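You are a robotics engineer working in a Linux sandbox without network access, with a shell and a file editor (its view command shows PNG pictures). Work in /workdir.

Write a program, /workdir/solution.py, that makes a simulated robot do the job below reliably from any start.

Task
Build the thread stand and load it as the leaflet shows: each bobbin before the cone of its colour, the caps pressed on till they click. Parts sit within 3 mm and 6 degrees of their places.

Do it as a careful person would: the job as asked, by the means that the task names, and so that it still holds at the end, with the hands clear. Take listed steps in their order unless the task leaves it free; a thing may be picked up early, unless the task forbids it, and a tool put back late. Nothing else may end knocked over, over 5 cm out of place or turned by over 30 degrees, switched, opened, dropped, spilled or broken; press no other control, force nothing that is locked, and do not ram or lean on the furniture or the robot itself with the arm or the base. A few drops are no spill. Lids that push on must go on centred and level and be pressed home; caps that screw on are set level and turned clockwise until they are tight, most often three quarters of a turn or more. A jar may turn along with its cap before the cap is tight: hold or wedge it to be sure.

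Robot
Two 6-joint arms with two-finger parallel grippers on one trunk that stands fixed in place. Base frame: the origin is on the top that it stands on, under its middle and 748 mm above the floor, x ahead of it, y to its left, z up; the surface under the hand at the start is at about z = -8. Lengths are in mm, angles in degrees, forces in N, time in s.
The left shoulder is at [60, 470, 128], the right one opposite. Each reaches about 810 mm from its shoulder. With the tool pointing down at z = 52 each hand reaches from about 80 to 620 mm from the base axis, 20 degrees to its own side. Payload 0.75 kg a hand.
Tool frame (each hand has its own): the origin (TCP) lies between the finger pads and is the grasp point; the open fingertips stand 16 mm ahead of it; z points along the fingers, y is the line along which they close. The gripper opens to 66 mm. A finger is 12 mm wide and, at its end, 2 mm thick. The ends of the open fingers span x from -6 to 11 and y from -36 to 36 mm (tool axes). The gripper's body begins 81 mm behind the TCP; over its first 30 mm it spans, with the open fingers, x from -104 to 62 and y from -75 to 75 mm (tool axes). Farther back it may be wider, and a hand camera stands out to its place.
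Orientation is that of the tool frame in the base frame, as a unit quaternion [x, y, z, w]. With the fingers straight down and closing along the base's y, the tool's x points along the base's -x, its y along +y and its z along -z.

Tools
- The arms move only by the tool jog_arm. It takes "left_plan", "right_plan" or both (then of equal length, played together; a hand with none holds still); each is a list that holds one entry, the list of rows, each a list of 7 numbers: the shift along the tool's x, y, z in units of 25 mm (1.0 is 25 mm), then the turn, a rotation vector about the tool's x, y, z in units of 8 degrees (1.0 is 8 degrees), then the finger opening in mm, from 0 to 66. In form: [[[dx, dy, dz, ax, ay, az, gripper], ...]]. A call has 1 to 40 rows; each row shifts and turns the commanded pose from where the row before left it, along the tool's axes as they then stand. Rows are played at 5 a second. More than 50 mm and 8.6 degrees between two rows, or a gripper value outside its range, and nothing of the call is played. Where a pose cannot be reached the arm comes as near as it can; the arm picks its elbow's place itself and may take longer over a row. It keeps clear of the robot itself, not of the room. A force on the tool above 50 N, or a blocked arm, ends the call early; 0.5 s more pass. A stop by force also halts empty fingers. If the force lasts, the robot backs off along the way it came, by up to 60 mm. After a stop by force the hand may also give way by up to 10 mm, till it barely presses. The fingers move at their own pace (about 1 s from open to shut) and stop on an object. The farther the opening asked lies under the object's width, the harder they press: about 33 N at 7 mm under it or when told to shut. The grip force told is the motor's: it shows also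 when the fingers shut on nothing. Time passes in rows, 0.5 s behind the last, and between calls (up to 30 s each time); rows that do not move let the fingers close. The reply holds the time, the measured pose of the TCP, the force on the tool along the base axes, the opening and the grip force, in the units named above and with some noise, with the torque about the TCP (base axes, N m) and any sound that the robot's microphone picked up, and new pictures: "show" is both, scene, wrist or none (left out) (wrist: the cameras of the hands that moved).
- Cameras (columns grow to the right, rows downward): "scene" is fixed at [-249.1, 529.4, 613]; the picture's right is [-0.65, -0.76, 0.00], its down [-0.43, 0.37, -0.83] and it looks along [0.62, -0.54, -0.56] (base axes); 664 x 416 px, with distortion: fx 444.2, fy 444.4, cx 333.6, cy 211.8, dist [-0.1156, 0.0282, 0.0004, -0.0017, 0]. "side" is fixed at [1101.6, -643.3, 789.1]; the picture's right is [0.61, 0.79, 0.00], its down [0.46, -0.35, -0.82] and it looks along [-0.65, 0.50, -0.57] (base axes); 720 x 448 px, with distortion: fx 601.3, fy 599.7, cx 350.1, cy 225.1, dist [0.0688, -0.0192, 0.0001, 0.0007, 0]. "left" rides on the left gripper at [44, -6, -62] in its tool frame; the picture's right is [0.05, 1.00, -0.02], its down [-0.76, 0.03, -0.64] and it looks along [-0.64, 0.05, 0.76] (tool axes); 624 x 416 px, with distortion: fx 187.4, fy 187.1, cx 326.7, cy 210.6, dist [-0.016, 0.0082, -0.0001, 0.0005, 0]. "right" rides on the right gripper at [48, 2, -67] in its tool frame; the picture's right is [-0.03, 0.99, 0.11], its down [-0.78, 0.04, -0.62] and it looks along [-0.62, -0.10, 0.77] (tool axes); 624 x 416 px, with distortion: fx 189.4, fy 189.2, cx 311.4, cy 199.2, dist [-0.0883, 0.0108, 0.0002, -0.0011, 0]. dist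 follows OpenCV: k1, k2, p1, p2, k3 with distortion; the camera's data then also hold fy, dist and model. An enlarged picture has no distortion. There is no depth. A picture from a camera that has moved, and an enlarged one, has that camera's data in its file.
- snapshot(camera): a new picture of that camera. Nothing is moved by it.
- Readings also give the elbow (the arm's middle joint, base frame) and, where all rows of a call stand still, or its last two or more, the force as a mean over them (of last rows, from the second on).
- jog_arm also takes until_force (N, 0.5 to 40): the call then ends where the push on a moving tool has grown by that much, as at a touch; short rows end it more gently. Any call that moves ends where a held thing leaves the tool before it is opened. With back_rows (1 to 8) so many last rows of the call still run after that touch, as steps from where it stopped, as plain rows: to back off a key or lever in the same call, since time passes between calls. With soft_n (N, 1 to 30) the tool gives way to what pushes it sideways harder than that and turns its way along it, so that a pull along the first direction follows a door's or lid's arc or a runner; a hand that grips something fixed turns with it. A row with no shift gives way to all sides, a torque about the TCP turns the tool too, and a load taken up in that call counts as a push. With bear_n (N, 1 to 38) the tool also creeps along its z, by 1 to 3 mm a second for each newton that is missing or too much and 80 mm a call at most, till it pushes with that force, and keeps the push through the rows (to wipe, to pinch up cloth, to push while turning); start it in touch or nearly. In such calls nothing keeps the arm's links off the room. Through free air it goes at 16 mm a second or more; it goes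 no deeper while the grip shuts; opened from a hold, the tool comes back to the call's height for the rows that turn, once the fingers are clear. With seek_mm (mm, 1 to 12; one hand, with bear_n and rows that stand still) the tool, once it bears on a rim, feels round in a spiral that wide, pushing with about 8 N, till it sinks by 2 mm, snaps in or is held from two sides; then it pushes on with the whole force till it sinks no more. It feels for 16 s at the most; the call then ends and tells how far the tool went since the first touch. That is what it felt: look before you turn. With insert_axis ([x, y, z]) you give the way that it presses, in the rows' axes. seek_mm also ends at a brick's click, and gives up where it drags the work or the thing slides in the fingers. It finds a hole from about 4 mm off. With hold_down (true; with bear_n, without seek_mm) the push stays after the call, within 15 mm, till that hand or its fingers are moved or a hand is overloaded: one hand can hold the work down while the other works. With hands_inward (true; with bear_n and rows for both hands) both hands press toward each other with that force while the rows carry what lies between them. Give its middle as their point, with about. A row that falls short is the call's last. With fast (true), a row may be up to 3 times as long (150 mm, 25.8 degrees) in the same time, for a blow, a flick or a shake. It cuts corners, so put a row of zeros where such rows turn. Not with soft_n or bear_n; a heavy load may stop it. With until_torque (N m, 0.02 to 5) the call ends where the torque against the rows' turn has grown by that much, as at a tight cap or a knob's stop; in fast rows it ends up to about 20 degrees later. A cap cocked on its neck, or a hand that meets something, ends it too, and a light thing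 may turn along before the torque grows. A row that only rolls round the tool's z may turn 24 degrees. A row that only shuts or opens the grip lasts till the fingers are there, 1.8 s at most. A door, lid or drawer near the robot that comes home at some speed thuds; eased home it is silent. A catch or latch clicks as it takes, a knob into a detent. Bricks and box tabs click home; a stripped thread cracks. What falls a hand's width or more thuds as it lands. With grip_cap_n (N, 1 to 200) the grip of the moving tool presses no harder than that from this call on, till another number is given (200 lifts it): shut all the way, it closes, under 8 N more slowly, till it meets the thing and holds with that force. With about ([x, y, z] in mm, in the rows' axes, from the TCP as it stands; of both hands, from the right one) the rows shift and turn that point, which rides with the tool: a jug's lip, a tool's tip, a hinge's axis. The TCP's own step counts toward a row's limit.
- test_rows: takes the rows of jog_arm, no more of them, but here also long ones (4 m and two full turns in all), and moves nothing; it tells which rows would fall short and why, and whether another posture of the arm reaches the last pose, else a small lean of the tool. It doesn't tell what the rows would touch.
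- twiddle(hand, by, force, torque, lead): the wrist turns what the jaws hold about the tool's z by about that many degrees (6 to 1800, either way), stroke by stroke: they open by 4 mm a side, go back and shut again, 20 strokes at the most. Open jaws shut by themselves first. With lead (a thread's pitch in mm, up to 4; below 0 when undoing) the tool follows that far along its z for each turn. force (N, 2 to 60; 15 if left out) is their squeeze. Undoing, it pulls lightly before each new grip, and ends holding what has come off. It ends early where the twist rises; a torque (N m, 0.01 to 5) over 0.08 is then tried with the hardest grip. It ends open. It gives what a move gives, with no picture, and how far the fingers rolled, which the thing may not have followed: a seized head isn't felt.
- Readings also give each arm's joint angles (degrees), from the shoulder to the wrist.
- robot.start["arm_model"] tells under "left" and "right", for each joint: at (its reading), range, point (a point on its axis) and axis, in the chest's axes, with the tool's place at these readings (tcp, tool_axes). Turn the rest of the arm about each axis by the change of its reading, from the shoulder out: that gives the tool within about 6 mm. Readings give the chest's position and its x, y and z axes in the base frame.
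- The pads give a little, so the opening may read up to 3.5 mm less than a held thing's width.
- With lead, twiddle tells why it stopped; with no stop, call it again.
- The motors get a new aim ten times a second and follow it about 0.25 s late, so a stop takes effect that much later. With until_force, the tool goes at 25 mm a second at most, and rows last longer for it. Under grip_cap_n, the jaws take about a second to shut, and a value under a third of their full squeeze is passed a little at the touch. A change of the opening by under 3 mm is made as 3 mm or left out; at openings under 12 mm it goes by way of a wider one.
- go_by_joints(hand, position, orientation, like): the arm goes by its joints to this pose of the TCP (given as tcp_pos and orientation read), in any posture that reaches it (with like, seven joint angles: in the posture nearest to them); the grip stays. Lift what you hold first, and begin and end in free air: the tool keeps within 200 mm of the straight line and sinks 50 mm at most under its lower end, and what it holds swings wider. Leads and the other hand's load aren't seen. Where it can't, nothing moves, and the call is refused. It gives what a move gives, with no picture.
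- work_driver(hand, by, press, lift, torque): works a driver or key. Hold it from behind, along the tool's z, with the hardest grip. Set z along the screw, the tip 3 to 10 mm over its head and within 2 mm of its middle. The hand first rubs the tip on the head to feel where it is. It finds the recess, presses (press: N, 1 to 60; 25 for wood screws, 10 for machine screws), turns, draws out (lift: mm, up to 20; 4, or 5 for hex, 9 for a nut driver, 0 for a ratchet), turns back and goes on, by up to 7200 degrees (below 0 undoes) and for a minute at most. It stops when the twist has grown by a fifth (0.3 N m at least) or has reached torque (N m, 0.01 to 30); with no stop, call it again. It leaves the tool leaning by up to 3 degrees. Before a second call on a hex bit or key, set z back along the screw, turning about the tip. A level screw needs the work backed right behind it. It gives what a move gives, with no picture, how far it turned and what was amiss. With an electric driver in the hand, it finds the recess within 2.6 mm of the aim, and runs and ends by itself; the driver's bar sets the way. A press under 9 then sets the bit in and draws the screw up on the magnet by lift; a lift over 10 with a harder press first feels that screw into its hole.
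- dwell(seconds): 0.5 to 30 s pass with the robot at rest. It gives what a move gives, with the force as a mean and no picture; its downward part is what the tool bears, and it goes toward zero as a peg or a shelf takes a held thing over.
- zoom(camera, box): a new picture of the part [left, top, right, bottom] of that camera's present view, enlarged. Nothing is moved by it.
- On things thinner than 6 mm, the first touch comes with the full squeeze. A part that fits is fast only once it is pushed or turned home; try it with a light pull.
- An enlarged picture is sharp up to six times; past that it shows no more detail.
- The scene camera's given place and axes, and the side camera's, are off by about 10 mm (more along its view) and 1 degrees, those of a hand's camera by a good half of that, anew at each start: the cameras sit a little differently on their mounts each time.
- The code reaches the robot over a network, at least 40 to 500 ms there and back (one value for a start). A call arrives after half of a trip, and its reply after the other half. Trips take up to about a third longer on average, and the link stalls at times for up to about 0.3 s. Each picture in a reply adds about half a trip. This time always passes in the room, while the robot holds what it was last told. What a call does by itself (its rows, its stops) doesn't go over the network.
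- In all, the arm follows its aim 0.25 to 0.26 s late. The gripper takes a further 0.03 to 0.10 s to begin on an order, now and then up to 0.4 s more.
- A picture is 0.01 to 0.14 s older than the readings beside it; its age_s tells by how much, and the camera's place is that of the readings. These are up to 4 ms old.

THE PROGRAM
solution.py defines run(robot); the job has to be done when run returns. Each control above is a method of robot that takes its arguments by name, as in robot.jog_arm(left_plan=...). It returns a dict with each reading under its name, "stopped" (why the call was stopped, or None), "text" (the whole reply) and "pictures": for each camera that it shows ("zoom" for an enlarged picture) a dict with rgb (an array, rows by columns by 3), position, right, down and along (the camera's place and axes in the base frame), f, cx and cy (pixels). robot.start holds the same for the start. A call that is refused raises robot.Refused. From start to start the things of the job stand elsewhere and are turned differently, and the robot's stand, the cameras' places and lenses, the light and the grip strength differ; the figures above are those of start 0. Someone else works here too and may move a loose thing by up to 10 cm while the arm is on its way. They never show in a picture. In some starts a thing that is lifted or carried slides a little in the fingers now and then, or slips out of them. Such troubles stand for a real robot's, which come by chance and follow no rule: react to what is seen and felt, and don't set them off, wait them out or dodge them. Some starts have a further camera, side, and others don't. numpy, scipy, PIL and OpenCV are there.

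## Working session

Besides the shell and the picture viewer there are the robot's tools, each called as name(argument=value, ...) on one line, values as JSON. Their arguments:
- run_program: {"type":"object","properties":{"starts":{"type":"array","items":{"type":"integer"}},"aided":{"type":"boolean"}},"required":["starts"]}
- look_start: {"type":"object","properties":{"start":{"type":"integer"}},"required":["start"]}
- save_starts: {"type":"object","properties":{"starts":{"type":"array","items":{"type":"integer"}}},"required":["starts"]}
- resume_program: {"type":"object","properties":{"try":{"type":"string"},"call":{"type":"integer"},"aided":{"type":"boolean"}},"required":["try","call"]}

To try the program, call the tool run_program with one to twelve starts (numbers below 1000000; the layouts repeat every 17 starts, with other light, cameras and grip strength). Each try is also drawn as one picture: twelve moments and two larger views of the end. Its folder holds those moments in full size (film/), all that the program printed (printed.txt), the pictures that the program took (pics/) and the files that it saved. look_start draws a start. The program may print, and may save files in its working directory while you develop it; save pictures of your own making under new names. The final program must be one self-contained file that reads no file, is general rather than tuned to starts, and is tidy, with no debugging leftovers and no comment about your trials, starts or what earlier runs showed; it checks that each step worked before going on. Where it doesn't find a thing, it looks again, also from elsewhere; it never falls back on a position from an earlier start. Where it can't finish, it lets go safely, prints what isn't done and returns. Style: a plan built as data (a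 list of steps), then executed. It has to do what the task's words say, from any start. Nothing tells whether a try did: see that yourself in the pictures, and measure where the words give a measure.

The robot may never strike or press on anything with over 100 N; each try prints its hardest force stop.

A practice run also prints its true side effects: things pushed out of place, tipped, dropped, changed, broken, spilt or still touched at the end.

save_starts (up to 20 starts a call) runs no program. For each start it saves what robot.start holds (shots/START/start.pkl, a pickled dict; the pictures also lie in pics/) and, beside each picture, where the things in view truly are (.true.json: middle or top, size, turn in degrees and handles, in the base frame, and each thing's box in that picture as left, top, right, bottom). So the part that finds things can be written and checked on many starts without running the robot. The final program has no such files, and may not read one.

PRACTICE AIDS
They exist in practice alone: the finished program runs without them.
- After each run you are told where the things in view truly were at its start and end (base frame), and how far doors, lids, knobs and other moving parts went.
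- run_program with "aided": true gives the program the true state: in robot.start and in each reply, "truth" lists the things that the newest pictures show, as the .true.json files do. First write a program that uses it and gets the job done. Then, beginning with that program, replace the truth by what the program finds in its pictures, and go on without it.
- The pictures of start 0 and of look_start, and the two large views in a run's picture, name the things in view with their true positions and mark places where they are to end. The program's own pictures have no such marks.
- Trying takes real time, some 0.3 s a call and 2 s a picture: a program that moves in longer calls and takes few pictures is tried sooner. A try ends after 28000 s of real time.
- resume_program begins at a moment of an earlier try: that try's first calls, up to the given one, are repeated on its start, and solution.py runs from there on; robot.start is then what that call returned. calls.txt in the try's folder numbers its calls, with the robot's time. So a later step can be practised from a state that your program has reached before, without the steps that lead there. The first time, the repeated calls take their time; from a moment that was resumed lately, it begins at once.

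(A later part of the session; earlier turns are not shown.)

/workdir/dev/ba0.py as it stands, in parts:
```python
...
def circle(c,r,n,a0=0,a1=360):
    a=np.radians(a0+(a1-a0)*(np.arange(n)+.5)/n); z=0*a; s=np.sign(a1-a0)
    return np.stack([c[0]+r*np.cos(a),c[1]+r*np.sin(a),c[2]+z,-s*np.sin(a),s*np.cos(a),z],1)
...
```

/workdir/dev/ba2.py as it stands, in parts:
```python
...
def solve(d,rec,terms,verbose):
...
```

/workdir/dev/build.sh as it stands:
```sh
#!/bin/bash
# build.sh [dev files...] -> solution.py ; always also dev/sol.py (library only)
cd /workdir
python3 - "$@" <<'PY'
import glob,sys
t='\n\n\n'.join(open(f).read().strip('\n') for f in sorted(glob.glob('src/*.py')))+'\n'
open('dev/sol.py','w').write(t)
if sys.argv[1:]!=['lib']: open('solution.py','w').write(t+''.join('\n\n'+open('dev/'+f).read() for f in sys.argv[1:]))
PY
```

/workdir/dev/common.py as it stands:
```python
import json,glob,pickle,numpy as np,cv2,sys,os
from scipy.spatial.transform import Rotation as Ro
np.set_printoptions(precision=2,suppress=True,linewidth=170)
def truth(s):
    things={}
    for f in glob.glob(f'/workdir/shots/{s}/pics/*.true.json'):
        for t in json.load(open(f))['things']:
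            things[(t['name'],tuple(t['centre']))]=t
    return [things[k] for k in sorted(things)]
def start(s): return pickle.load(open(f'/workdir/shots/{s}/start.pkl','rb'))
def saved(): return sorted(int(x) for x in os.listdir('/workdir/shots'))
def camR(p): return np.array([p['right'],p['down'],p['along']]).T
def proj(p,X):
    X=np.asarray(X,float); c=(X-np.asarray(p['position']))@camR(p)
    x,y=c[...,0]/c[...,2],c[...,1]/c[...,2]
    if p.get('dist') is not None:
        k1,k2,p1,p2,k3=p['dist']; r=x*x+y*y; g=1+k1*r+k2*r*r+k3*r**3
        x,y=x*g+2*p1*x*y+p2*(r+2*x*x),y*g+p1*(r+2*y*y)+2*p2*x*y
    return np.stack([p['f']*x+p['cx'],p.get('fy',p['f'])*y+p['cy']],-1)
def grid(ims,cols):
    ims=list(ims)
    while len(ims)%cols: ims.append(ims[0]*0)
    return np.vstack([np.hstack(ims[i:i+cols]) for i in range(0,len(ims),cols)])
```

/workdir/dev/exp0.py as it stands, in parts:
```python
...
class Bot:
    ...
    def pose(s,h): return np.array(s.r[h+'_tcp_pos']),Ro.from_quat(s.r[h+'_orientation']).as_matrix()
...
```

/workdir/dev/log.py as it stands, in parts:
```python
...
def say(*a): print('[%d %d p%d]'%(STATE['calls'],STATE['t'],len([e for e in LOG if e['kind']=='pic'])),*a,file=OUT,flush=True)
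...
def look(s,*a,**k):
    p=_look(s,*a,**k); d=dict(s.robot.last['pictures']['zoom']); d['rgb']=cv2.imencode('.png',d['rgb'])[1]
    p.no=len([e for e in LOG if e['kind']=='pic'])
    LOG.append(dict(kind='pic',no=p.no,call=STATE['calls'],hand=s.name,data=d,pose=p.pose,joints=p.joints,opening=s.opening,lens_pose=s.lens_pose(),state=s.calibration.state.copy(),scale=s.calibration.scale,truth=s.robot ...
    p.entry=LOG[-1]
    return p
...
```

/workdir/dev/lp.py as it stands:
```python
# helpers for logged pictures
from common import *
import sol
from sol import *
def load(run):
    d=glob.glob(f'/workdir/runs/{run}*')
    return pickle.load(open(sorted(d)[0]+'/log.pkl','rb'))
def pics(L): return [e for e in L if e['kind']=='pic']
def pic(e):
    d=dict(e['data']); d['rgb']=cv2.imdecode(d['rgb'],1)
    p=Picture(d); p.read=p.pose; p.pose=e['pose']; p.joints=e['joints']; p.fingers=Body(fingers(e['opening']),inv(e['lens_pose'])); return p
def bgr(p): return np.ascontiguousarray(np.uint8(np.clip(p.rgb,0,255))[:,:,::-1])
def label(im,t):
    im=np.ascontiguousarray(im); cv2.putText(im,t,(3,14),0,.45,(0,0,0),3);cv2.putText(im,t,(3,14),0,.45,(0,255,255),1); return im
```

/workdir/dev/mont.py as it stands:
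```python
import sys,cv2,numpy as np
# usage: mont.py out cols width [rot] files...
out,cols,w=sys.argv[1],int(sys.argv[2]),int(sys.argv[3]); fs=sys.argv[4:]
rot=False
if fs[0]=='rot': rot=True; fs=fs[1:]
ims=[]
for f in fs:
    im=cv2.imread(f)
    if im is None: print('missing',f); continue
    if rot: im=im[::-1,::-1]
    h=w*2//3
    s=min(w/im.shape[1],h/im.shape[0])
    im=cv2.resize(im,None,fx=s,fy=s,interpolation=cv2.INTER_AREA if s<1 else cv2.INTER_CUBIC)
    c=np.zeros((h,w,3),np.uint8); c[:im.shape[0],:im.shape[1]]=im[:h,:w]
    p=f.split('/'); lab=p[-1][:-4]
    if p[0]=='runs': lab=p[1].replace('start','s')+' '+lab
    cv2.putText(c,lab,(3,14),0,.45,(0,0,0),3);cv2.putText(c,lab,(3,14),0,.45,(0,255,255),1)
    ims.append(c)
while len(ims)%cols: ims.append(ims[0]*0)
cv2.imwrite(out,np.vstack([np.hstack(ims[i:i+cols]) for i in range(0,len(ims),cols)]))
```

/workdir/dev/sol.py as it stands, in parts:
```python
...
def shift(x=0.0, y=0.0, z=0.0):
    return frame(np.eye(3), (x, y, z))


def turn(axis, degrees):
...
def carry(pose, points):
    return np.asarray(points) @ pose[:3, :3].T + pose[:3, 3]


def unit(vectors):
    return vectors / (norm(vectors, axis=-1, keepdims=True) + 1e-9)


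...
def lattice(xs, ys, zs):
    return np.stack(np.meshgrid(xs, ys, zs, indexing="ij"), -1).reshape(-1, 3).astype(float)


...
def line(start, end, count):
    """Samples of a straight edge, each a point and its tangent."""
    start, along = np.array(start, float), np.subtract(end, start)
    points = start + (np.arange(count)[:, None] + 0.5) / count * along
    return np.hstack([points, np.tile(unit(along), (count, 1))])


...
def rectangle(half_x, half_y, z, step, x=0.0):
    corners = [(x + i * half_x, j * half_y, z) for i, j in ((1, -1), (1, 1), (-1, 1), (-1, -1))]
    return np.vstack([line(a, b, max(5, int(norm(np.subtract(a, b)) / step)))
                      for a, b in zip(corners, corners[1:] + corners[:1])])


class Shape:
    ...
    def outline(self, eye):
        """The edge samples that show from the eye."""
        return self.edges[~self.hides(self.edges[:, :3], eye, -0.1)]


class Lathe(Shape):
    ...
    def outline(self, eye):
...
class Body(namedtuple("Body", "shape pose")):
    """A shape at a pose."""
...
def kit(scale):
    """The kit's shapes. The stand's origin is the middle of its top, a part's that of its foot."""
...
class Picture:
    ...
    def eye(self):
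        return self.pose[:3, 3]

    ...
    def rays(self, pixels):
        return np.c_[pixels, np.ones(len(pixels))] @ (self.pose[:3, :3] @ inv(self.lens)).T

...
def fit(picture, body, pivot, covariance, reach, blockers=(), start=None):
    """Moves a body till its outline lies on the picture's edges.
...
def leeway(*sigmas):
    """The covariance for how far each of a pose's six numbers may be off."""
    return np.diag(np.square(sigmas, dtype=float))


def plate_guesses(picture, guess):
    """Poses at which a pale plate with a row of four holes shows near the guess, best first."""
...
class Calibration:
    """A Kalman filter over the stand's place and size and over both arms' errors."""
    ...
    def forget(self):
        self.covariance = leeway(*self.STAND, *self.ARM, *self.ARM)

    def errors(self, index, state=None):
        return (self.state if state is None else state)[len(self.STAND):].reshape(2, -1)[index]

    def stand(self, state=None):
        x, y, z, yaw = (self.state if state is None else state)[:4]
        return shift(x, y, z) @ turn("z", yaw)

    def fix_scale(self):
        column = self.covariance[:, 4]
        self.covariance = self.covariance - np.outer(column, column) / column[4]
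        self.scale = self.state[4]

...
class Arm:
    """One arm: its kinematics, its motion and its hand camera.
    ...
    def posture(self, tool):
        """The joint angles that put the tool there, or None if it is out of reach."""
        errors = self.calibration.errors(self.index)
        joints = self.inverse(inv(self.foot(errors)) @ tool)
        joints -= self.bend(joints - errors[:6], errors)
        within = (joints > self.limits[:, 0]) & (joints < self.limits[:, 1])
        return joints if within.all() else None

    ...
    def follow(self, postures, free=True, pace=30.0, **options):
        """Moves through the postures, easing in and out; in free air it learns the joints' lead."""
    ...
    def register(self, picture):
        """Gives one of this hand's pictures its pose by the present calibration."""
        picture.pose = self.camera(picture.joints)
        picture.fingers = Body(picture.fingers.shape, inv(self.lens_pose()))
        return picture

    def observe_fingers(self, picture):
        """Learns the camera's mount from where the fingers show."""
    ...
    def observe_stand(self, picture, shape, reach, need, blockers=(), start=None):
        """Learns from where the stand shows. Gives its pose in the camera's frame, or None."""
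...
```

View /workdir/view/a.png

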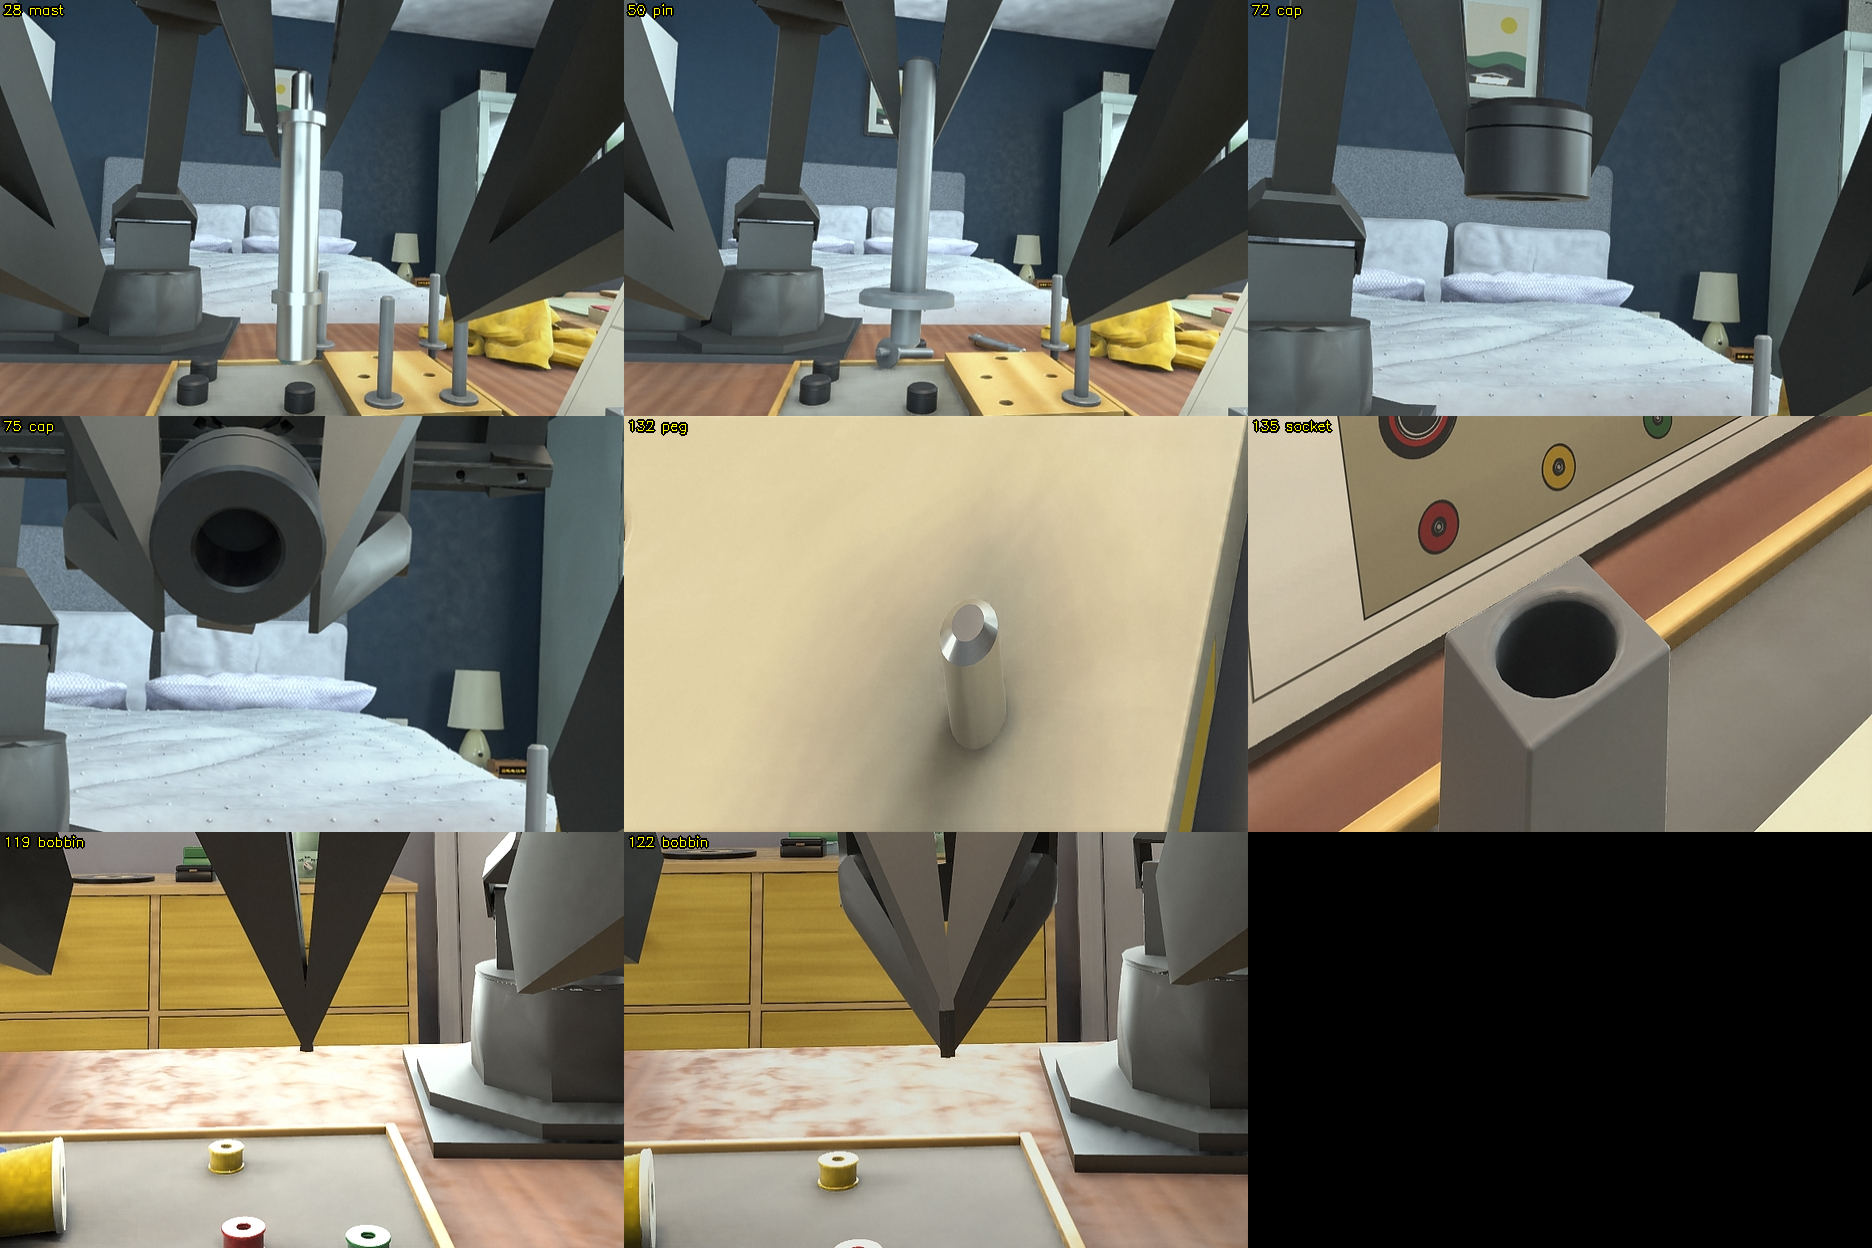

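```bash
cd /workdir/dev && cat >> lp.py <<'E'
class FakeRobot:
    def __init__(s,start): s.start=start
def rig(L):
    cal=Calibration(); r=FakeRobot(L[0]['r']); return cal,{n:Arm(r,n,cal) for n in('left','right')}
def draw(im,p,body,col=(0,0,255),k=1,blockers=()):
    _,px,_=p.outline(body,blockers)
    for u,v in px: cv2.circle(im,(int((u+.5)*k*16-8),int((v+.5)*k*16-8)),14,col,-1,cv2.LINE_AA,4)
    return im
def big(p,k): return cv2.resize(bgr(p),None,fx=k,fy=k,interpolation=cv2.INTER_CUBIC)
E
head -16 ../runs/010_start13/o.txt | cut -c1-200; python3 - <<'E'
from lp import *
import time
L=load('010'); P=pics(L); cal,A=rig(L); stand=kit(1)['stand']; seen=[]; ims=[]
for k,e in enumerate(P[:12]):
    a=A[e['hand']]; p=a.register(pic(e)); t=time.time(); f=a.observe_fingers(p); r=None
    if k%6>2: r=a.observe_stand(p,stand,8,.75)
    if r is None:
        for g in [inv(p.pose)@g for g in plate_guesses(p,cal.stand())]:
            r=a.observe_stand(p,stand,8,.75,start=g)
            if r is not None: break
    seen.append((a,p,r)); 
    m=fit(p,Body(stand,p.pose@r),p.pose@r,leeway(5,5,5,3,3,3),2)
    print(k,cal.state[:5],m.step,round(m.support,2),m.count,round(time.time()-t,1))
    im=bgr(p); draw(im,p,Body(stand,p.pose@r)); ims.append(im[::-1,::-1])
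for it in range(2):
  cal.forget()
  for a,p,r in seen: a.observe_fingers(a.register(p)); a.observe_stand(p,stand,2,.7,start=r)
  print(cal.state[:5],cal.state[4]*290); print(cal.errors(0)); print(cal.errors(1))
  for a,p,r in seen:
    a.register(p); b=Body(kit(cal.state[4])['stand'],cal.stand()); m=fit(p,b,b.pose,leeway(5,5,5,3,3,3),3); print(m.step,round(m.support,2))
cv2.imwrite('../view/a.png',grid(ims[:6],3))
E
```

```text
[4 16 p1] left 0 True True [354.65 -42.11  14.74  -6.93   0.98] [ 0.06 -0.46 -0.33  1.11 -0.4  -0.46] [-0.01  0.39 -0.27  0.09  0.02  0.11]
[6 20 p2] left 1 True True [356.82 -35.63  25.79  -6.3    0.91] [-0.2   0.57 -0.36  0.73 -1.43 -1.38] [ 0.15  0.05  0.01 -0.47 -0.12  0.18]
[8 27 p3] left 2 True True [326.51 -45.41  31.03  -8.57   0.92] [-3.74 -0.96  0.38  0.88 -0.5  -2.68] [ 0.29 -0.11  0.1   0.12  0.23  0.09]
[10 33 p4] left 3 True True [330.14 -44.61  30.84  -8.05   0.92] [-3.52 -0.76  0.15  0.95 -0.49 -2.99] [ 0.02 -0.1   0.07 -0.06 -0.57  0.08]
[12 40 p5] left 4 True True [334.03 -47.21  27.21  -7.77   0.93] [-3.26 -0.05 -0.64  0.87 -0.43 -3.03] [ 0.1   0.29 -0.16  0.22  0.2  -0.44]
[14 48 p6] left 5 True True [338.16 -45.29  26.65  -7.26   0.93] [-2.87  0.06 -0.52  0.91 -0.64 -3.1 ] [-0.06  0.17 -0.04 -0.04 -0.    0.42]
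[17 60 p7] right 0 True True [350.09 -39.73  25.89  -6.05   0.93] [ 0.84 -0.55  0.48 -2.54  2.06  1.5 ] [ 0.03  0.    0.1  -0.19 -0.41  0.11]
[19 65 p8] right 1 True True [355.31 -39.18  25.28  -5.45   0.93] [ 0.27  0.04  0.12 -2.96  1.73  0.24] [-0.13  0.11 -0.13  0.74 -0.15 -0.57]
[21 73 p9] right 2 True True [356.35 -39.31  25.64  -5.34   0.93] [ 0.17 -0.22  0.19 -3.06  1.69 -0.03] [-0.06 -0.35  0.02 -0.22 -0.04  0.03]
[23 80 p10] right 3 True True [356.83 -39.01  26.    -5.28   0.93] [ 0.2   0.01 -0.14 -3.12  1.89 -0.06] [ 0.07  0.17 -0.23 -0.04 -0.14  0.13]
[25 85 p11] right 4 True True [357.59 -38.46  25.43  -5.2    0.93] [ 0.2   0.22 -0.47 -3.15  1.99 -0.12] [-0.27  0.38  0.13  0.32  0.09 -0.29]
[27 93 p12] right 5 True True [357.82 -38.35  25.32  -5.18   0.93] [ 0.18  0.21 -0.54 -3.14  2.04 -0.18] [-0.01 -0.07  0.05 -0.15  0.12  0.04]
[28 100 p12] sigma [2.34 2.63 2.46 0.27 0.45] size 270.7466620177654 [{'name': 'thread stand base', 'centre': [358.0, -33.0, 43.0], 'size': [269.0, 123.0, 82.0], 'yaw': -94.0, 'tilt': 0, 'foot_top_z':
[28 100 p12] [358.29 -37.36  23.97  -5.14   0.93]
[28 100 p12] [-0.91  0.3  -0.13  0.96 -1.22 -3.29  1.9  -1.75  0.72  0.12 -0.3  -0.    6.33  2.82 10.93 -0.37  0.17  0.42  0.05 -0.02]
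[28 100 p12] [  0.19   0.27  -0.66  -3.15   2.02  -0.29  -1.97   1.8   -0.88  -0.08   0.01   0.     4.14  -2.82 -16.9   -0.13  -0.16   0.69   0.11   0.1 ]
0 [354.65 -42.11  14.74  -6.93   0.98] [ 0.01  0.01  0.03  0.01  0.06 -0.  ] 0.99 202 0.6
1 [356.82 -35.63  25.79  -6.3    0.91] [-0.09  0.03  0.12 -0.04  0.11 -0.02] 0.99 147 0.6
2 [326.51 -45.41  31.03  -8.57   0.92] [ 0.02  0.22  0.18 -0.01 -0.   -0.03] 0.99 212 0.6
3 [330.14 -44.61  30.84  -8.05   0.92] [-0.01  0.09  0.19  0.03  0.17  0.01] 1.0 113 0.1
4 [334.03 -47.21  27.21  -7.77   0.93] [-0.01 -0.2  -0.04 -0.08 -0.14 -0.05] 0.9 204 0.1
5 [338.16 -45.29  26.65  -7.26   0.93] [ 0.42  0.05  0.07 -0.34  0.99  0.15] 1.0 105 0.1
6 [350.09 -39.73  25.89  -6.05   0.93] [ 0.04 -0.05  0.12 -0.    0.31  0.02] 0.98 164 0.6
7 [355.31 -39.18  25.28  -5.45   0.93] [-0.03 -0.14  0.01  0.15  0.09  0.08] 0.99 154 0.6
8 [356.35 -39.31  25.64  -5.34   0.93] [ 0.05  0.15 -0.12  0.01  0.19 -0.01] 0.97 206 0.7
9 [356.83 -39.01  26.    -5.28   0.93] [ 0.06 -0.03 -0.08  0.08 -0.02  0.08] 0.98 155 0.1
10 [357.59 -38.46  25.43  -5.2    0.93] [ 0.38  0.51 -0.34  0.07 -0.15  0.  ] 0.85 179 0.1
11 [357.82 -38.35  25.32  -5.18   0.93] [ 0.01 -0.04  0.07 -0.04 -0.07  0.01] 0.99 145 0.1
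[358.29 -37.36  23.97  -5.14   0.93] 270.7466620177654
[-0.91  0.3  -0.13  0.96 -1.22 -3.29  1.9  -1.75  0.72  0.12 -0.3  -0.    6.33  2.82 10.93 -0.37  0.17  0.42  0.05 -0.02]
[  0.19   0.27  -0.66  -3.15   2.02  -0.29  -1.97   1.8   -0.88  -0.08   0.01   0.     4.14  -2.82 -16.9   -0.13  -0.16   0.69   0.11   0.1 ]
[-0.34  0.14  0.2   0.08 -0.03  0.  ] 0.99
[ 0.09 -0.07 -0.32 -0.11 -0.09 -0.01] 0.99
[ 0.1   0.08 -0.39  0.04  0.05 -0.02] 0.99
[0.08 0.28 0.14 0.01 0.02 0.02] 1.0
[ 0.12 -0.64 -0.19 -0.1  -0.1  -0.08] 0.9
[ 0.25 -0.16 -0.41 -0.18  1.16  0.06] 1.0
[-0.16 -0.33 -0.35 -0.04 -0.12 -0.04] 0.98
[-0.37  0.11 -0.04  0.07  0.07  0.03] 0.99
[ 0.14  0.21 -0.18 -0.01  0.27 -0.05] 0.97
[ 0.21 -0.22 -0.03  0.05 -0.05  0.08] 0.98
[ 0.42  0.45 -0.16  0.01 -0.17 -0.04] 0.85
[ 0.16  0.23  0.16  0.02 -0.15  0.03] 0.99
[358.37 -37.38  23.92  -5.13   0.93] 270.76065736572724
[-0.91  0.38 -0.1   0.96 -1.27 -3.29  1.9  -1.73  1.05  0.08 -0.34 -0.    6.34  2.81 10.93 -0.38  0.16  0.42  0.04 -0.03]
[  0.18   0.25  -0.71  -3.16   2.06  -0.31  -1.98   1.79  -1.21  -0.09   0.03   0.     4.16  -2.82 -16.9   -0.13  -0.17   0.7    0.12   0.14]
[-0.34  0.08  0.2   0.09 -0.03 -0.  ] 0.99
[ 0.11 -0.12 -0.31 -0.1  -0.11 -0.02] 0.99
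[ 0.1   0.08 -0.35  0.04  0.07 -0.01] 0.99
[0.08 0.29 0.14 0.02 0.01 0.01] 1.0
[ 0.17 -0.54 -0.21 -0.09 -0.1  -0.06] 0.9
[ 0.22 -0.16 -0.42 -0.17  1.16  0.05] 1.0
[-0.14 -0.32 -0.33 -0.03 -0.13 -0.04] 0.98
[-0.36  0.11 -0.03  0.07  0.07  0.02] 0.99
[ 0.13  0.23 -0.17 -0.    0.26 -0.04] 0.97
[ 0.22 -0.23 -0.05  0.04 -0.05  0.08] 0.98
[ 0.36  0.46 -0.2   0.   -0.17 -0.03] 0.85
[ 0.17  0.25  0.16  0.03 -0.15  0.02] 0.99
```

View /workdir/view/a.png

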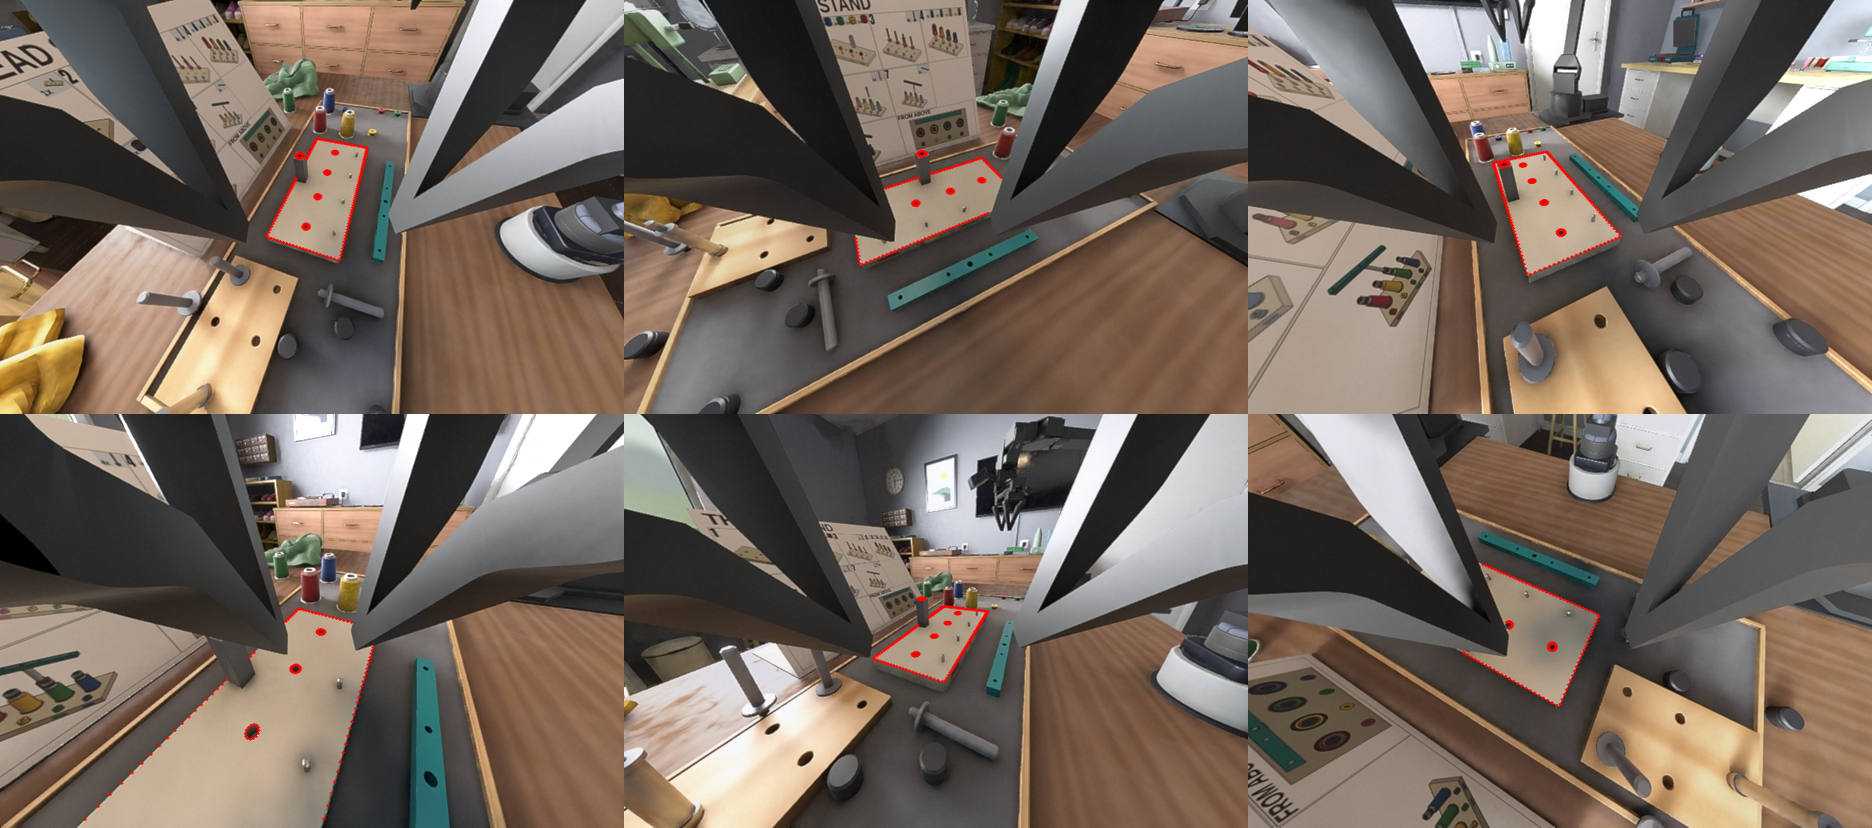

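```bash
cd /workdir/dev && python3 - <<'E'
from lp import *
im=np.full((800,1200,3),255,np.uint8)
names=set()
for s in range(17):
    T=truth(s); b=[t for t in T if 'base' in t['name']][0]
    S=shift(*b['centre'][:2],0)@turn('z',(b['yaw']+180)%180-90)
    for t in T:
        names.add(t['name'])
        x,y,z=carry(inv(S),t['centre'])
        c={'cone':(0,0,255),'bobbin':(255,0,0),'pin':(0,150,0),'cap':(0,0,0),'rod':(255,0,255),'bar':(200,200,0)}.get(t['name'].split()[-1],(128,128,128))
        cv2.circle(im,(int(600-y),int(400-x)),4,c,-1 if t.get('tilt',0)<20 else 1); cv2.putText(im,str(s),(int(604-y),int(400-x)),0,.35,c)
for g in range(-500,501,100):
    cv2.line(im,(600-g,0),(600-g,800),(220,220,220)); cv2.line(im,(0,400-g),(1200,400-g),(220,220,220)); cv2.putText(im,str(g),(600-g,790),0,.4,(0,0,0))
cv2.rectangle(im,(600-140,400-64),(740,464),(0,0,0))
print(names); print(truth(13)[:3]); print([t for t in truth(13) if 'base' in t['name'] or 'bar' in t['name'] or 'rod' in t['name']])
cv2.imwrite('../view/a.png',im)
E
```

```text
{'red thread cone', 'red bobbin', 'mast rod', 'blue bobbin', 'thread stand base', 'green thread cone', 'blue thread cone', 'spool pin', 'thread guide bar', 'yellow thread cone', 'spool cap', 'yellow bobbin', 'green bobbin'}
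[{'name': 'blue bobbin', 'centre': [361.0, -346.0, 8.0], 'size': [19.0, 19.0, 11.0], 'yaw': 120.0, 'tilt': 0, 'foot_top_z': [2.0, 13.0], 'box': [9, 132, 43, 149]}, {'name': 'blue thread cone', 'centre': [410.0, -336.0, 33.0], 'size': [39.0, 37.0, 61.0], 'yaw': 132.0, 'tilt': 0, 'foot_top_z': [2.0, 63.0], 'box': [1, 158, 87, 195]}, {'name': 'green bobbin', 'centre': [212.0, -353.0, 8.0], 'size': [19.0, 19.0, 11.0], 'yaw': 127.0, 'tilt': 0, 'foot_top_z': [2.0, 13.0]}]
[{'name': 'mast rod', 'centre': [425.0, 281.0, 50.0], 'size': [17.0, 17.0, 95.0], 'yaw': -86.0, 'tilt': 0, 'foot_top_z': [3.0, 98.0], 'box': [420, 172, 437, 180]}, {'name': 'thread guide bar', 'centre': [241.0, -24.0, 9.0], 'size': [223.0, 17.0, 13.0], 'yaw': -94.0, 'tilt': 0, 'foot_top_z': [2.0, 15.0], 'box': [101, 0, 313, 51]}, {'name': 'thread stand base', 'centre': [358.0, -33.0, 43.0], 'size': [269.0, 123.0, 82.0], 'yaw': -94.0, 'tilt': 0, 'foot_top_z': [2.0, 84.0], 'box': [115, 81, 329, 192]}]
```

View /workdir/view/a.png

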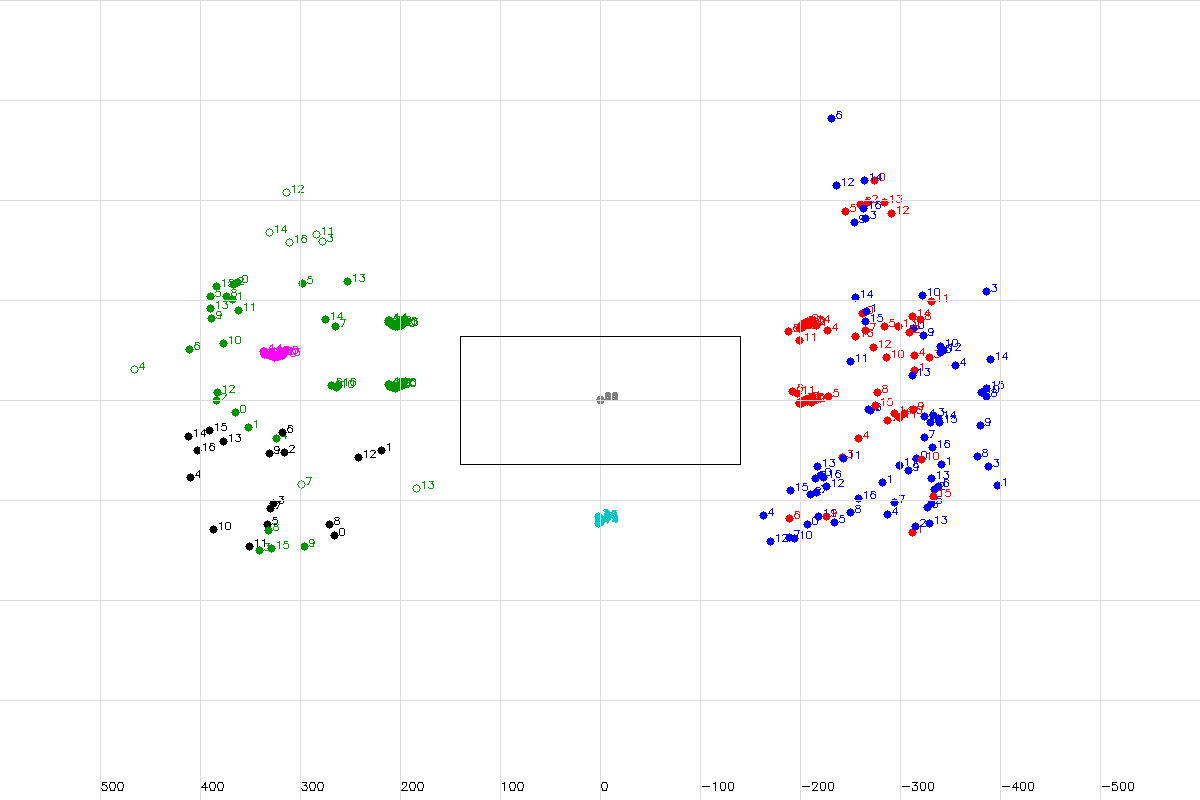

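```bash
cd /workdir/dev && cat >> lp.py <<'E'
def tri(obs):
    A=np.zeros((3,3));b=np.zeros(3)
    for p,uv in obs:
        d=unit(p.rays(np.array([uv],float))[0]); M=np.eye(3)-np.outer(d,d); A+=M; b+=M@p.eye
    return np.linalg.solve(A,b)
def onz(p,uv,z):
    d=p.rays(np.array([uv],float))[0]; return p.eye+d*(z-p.eye[2])/d[2]
def standpose(e): return shift(*e['state'][:3])@turn('z',e['state'][3])
E
python3 - <<'E'
from lp import *
L=load('010'); P=pics(L); S=standpose(P[-1]); g=S[2,3]-22*.93-5.5
R=lambda u,v:(623-u,413-v*414/416)
p={k:pic(P[k]) for k in (12,15,16,20,21)}
f=lambda X:carry(inv(S),X)
print('top right',f(tri([(p[16],R(394,84)),(p[21],R(411,108))])))
print('bot right',f(onz(p[21],R(392,267),g)),f(onz(p[20],R(270,280),g)),'back',f(onz(p[20],R(290,191),g)))
print('bot left',f(onz(p[15],R(379,236),g)),f(onz(p[12],R(352,134),g)),'back',f(onz(p[15],R(364,161),g)))
print('block',[f(onz(p[15],R(*uv),S[2,3]-4)) for uv in ((289,274),(408,276),(437,388),(281,383))])
print('tray',f(onz(p[15],R(283,260),g+12)),f(onz(p[20],R(378,322),g+12)),f(onz(p[12],R(269,256),g+12)))
E
cd /workdir && python3 dev/mont.py view/a.png 5 400 $(for s in $(seq 0 16); do echo shots/$s/pics/*scene.png; done)
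```

```text
top right [ 294.15 -196.25  225.95]
bot right [ 167.9  -204.62  -25.96] [ 160.42 -198.09  -25.96] back [ 340.85 -199.14  -25.96]
bot left [161.24 196.93 -25.96] [167.54 187.29 -25.96] back [339.32 195.51 -25.96]
block [array([ 94.36, 339.83,  -4.  ]), array([ 95.4, 177.9,  -4. ]), array([-10.42, 179.17,  -4.  ]), array([-10.81, 338.43,  -4.  ])]
tray [115.45 351.84 -13.96] [ 116.42 -352.42  -13.96] [-159.93  350.16  -13.96]
```

View /workdir/view/a.png

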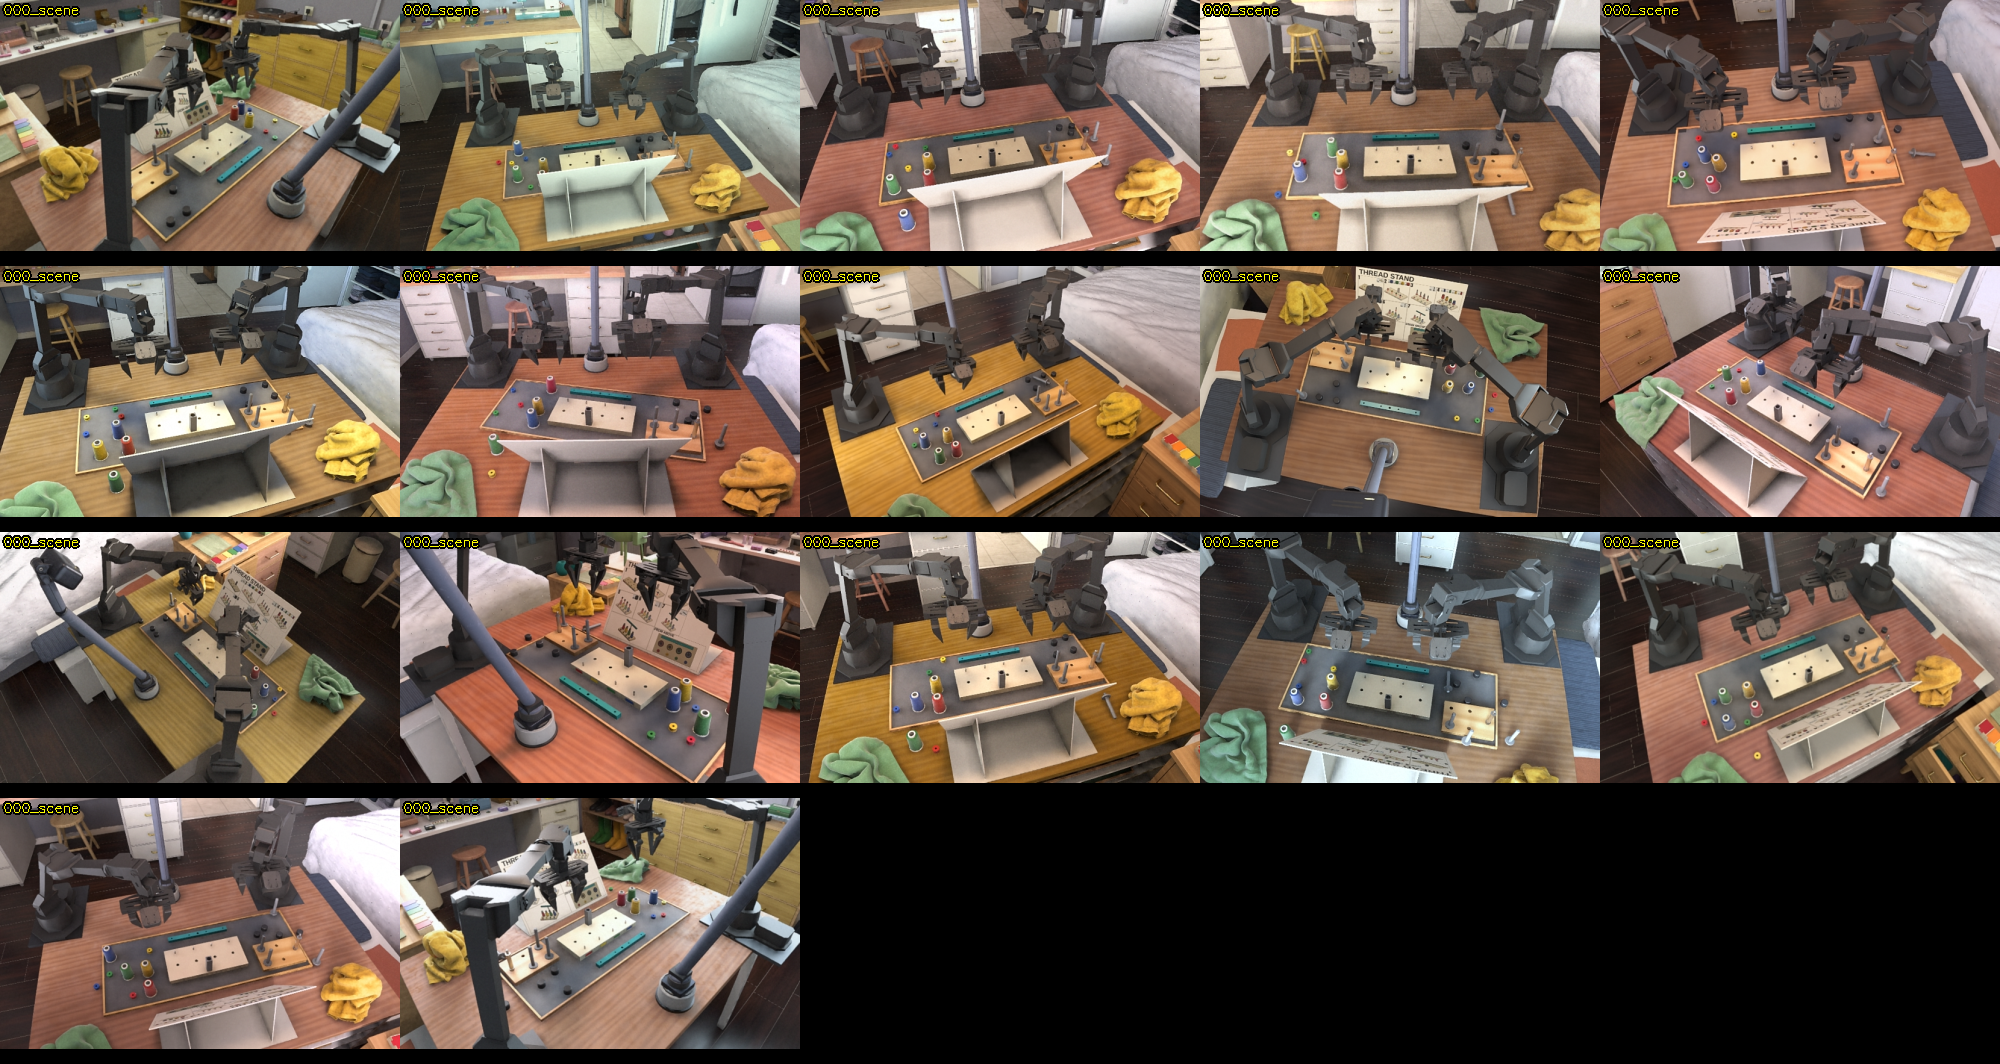

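```bash
cd /workdir
cat > dev/cal.py <<'E'
def pointing(p,az,tilt): return shift(*p)@turn('z',az)@turn('y',180-tilt)
def park(a): a.order=66; a.follow([a.posture(pointing((270,a.side*350,230),-a.side*20,0))])
def calibrate(robot):
    cal=Calibration(); arms=[Arm(robot,n,cal) for n in('left','right')]; stand=kit(1)['stand']; seen=[]
    for a in arms: park(a)
    for a in arms:
        s=a.side
        for k,(x,y,z,az,tilt) in enumerate([(0,150,210,75,0),(-130,60,190,20,5),(20,190,145,110,15),(-50,60,120,60,22),(-110,230,145,60,35),(10,150,170,135,-10)]):
            q=a.posture(cal.stand()@pointing((x,s*y,z),-s*az,tilt))
            if q is None: say('unreach',k); continue
            a.order=[66,50,66,40,66,66][k]; a.follow([q]); STATE['tag']='cal'; p=a.look()
            f=a.observe_fingers(p); r=None
            if k>2: r=a.observe_stand(p,stand,8,.75)
            if r is None:
                gs=[inv(p.pose)@g for g in plate_guesses(p,cal.stand())]
                for g in gs:
                    r=a.observe_stand(p,stand,8,.75,start=g)
                    if r is not None: break
            say(a.name,k,f,r is not None,cal.state[:5],cal.errors(a.index)[:6])
            if r is not None: seen.append((a,p,r))
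            if k in (2,5):
                cal.forget()
                for b,p,r in seen: b.observe_fingers(b.register(p)); b.observe_stand(p,stand,2,.7,start=r)
        park(a)
    b=[t for t in robot.truth if 'base' in t['name']]
    say('size',cal.state[4]*290,cal.state[:4],b and (b[0]['centre'],b[0]['size'],b[0]['yaw']+90,b[0]['foot_top_z'][0]+22*cal.state[4]))
    cal.fix_scale(); say(cal.errors(0)); say(cal.errors(1))
    return cal,arms
E
cat > dev/e2.py <<'E'
@logged
def run(robot):
    cal,arms=calibrate(robot); S=cal.stand()
    for a in arms:
        s=a.side; STATE['tag']='survey'
        for x,y,az,tilt in ((-130,320,0,0),(-35,320,0,0),(60,320,0,0),(165,330,0,8)):
            q=a.posture(S@pointing((x,s*y,180),az,tilt))
            if q is None: say('unreach',x); continue
            a.follow([q]); a.look(carry(S,lattice((x-70,x+150),(s*150,s*490),(-25,40))))
        if s<0:
            STATE['tag']='leaflet'
            q=a.posture(S@pointing((10,-110,150),0,15))
            if q is not None: a.follow([q]); a.look(carry(S,lattice((170,220),(-210,0),(-25,70))))
        park(a)
E
dev/build.sh log.py cal.py e2.py
```

```text
(no output)
```

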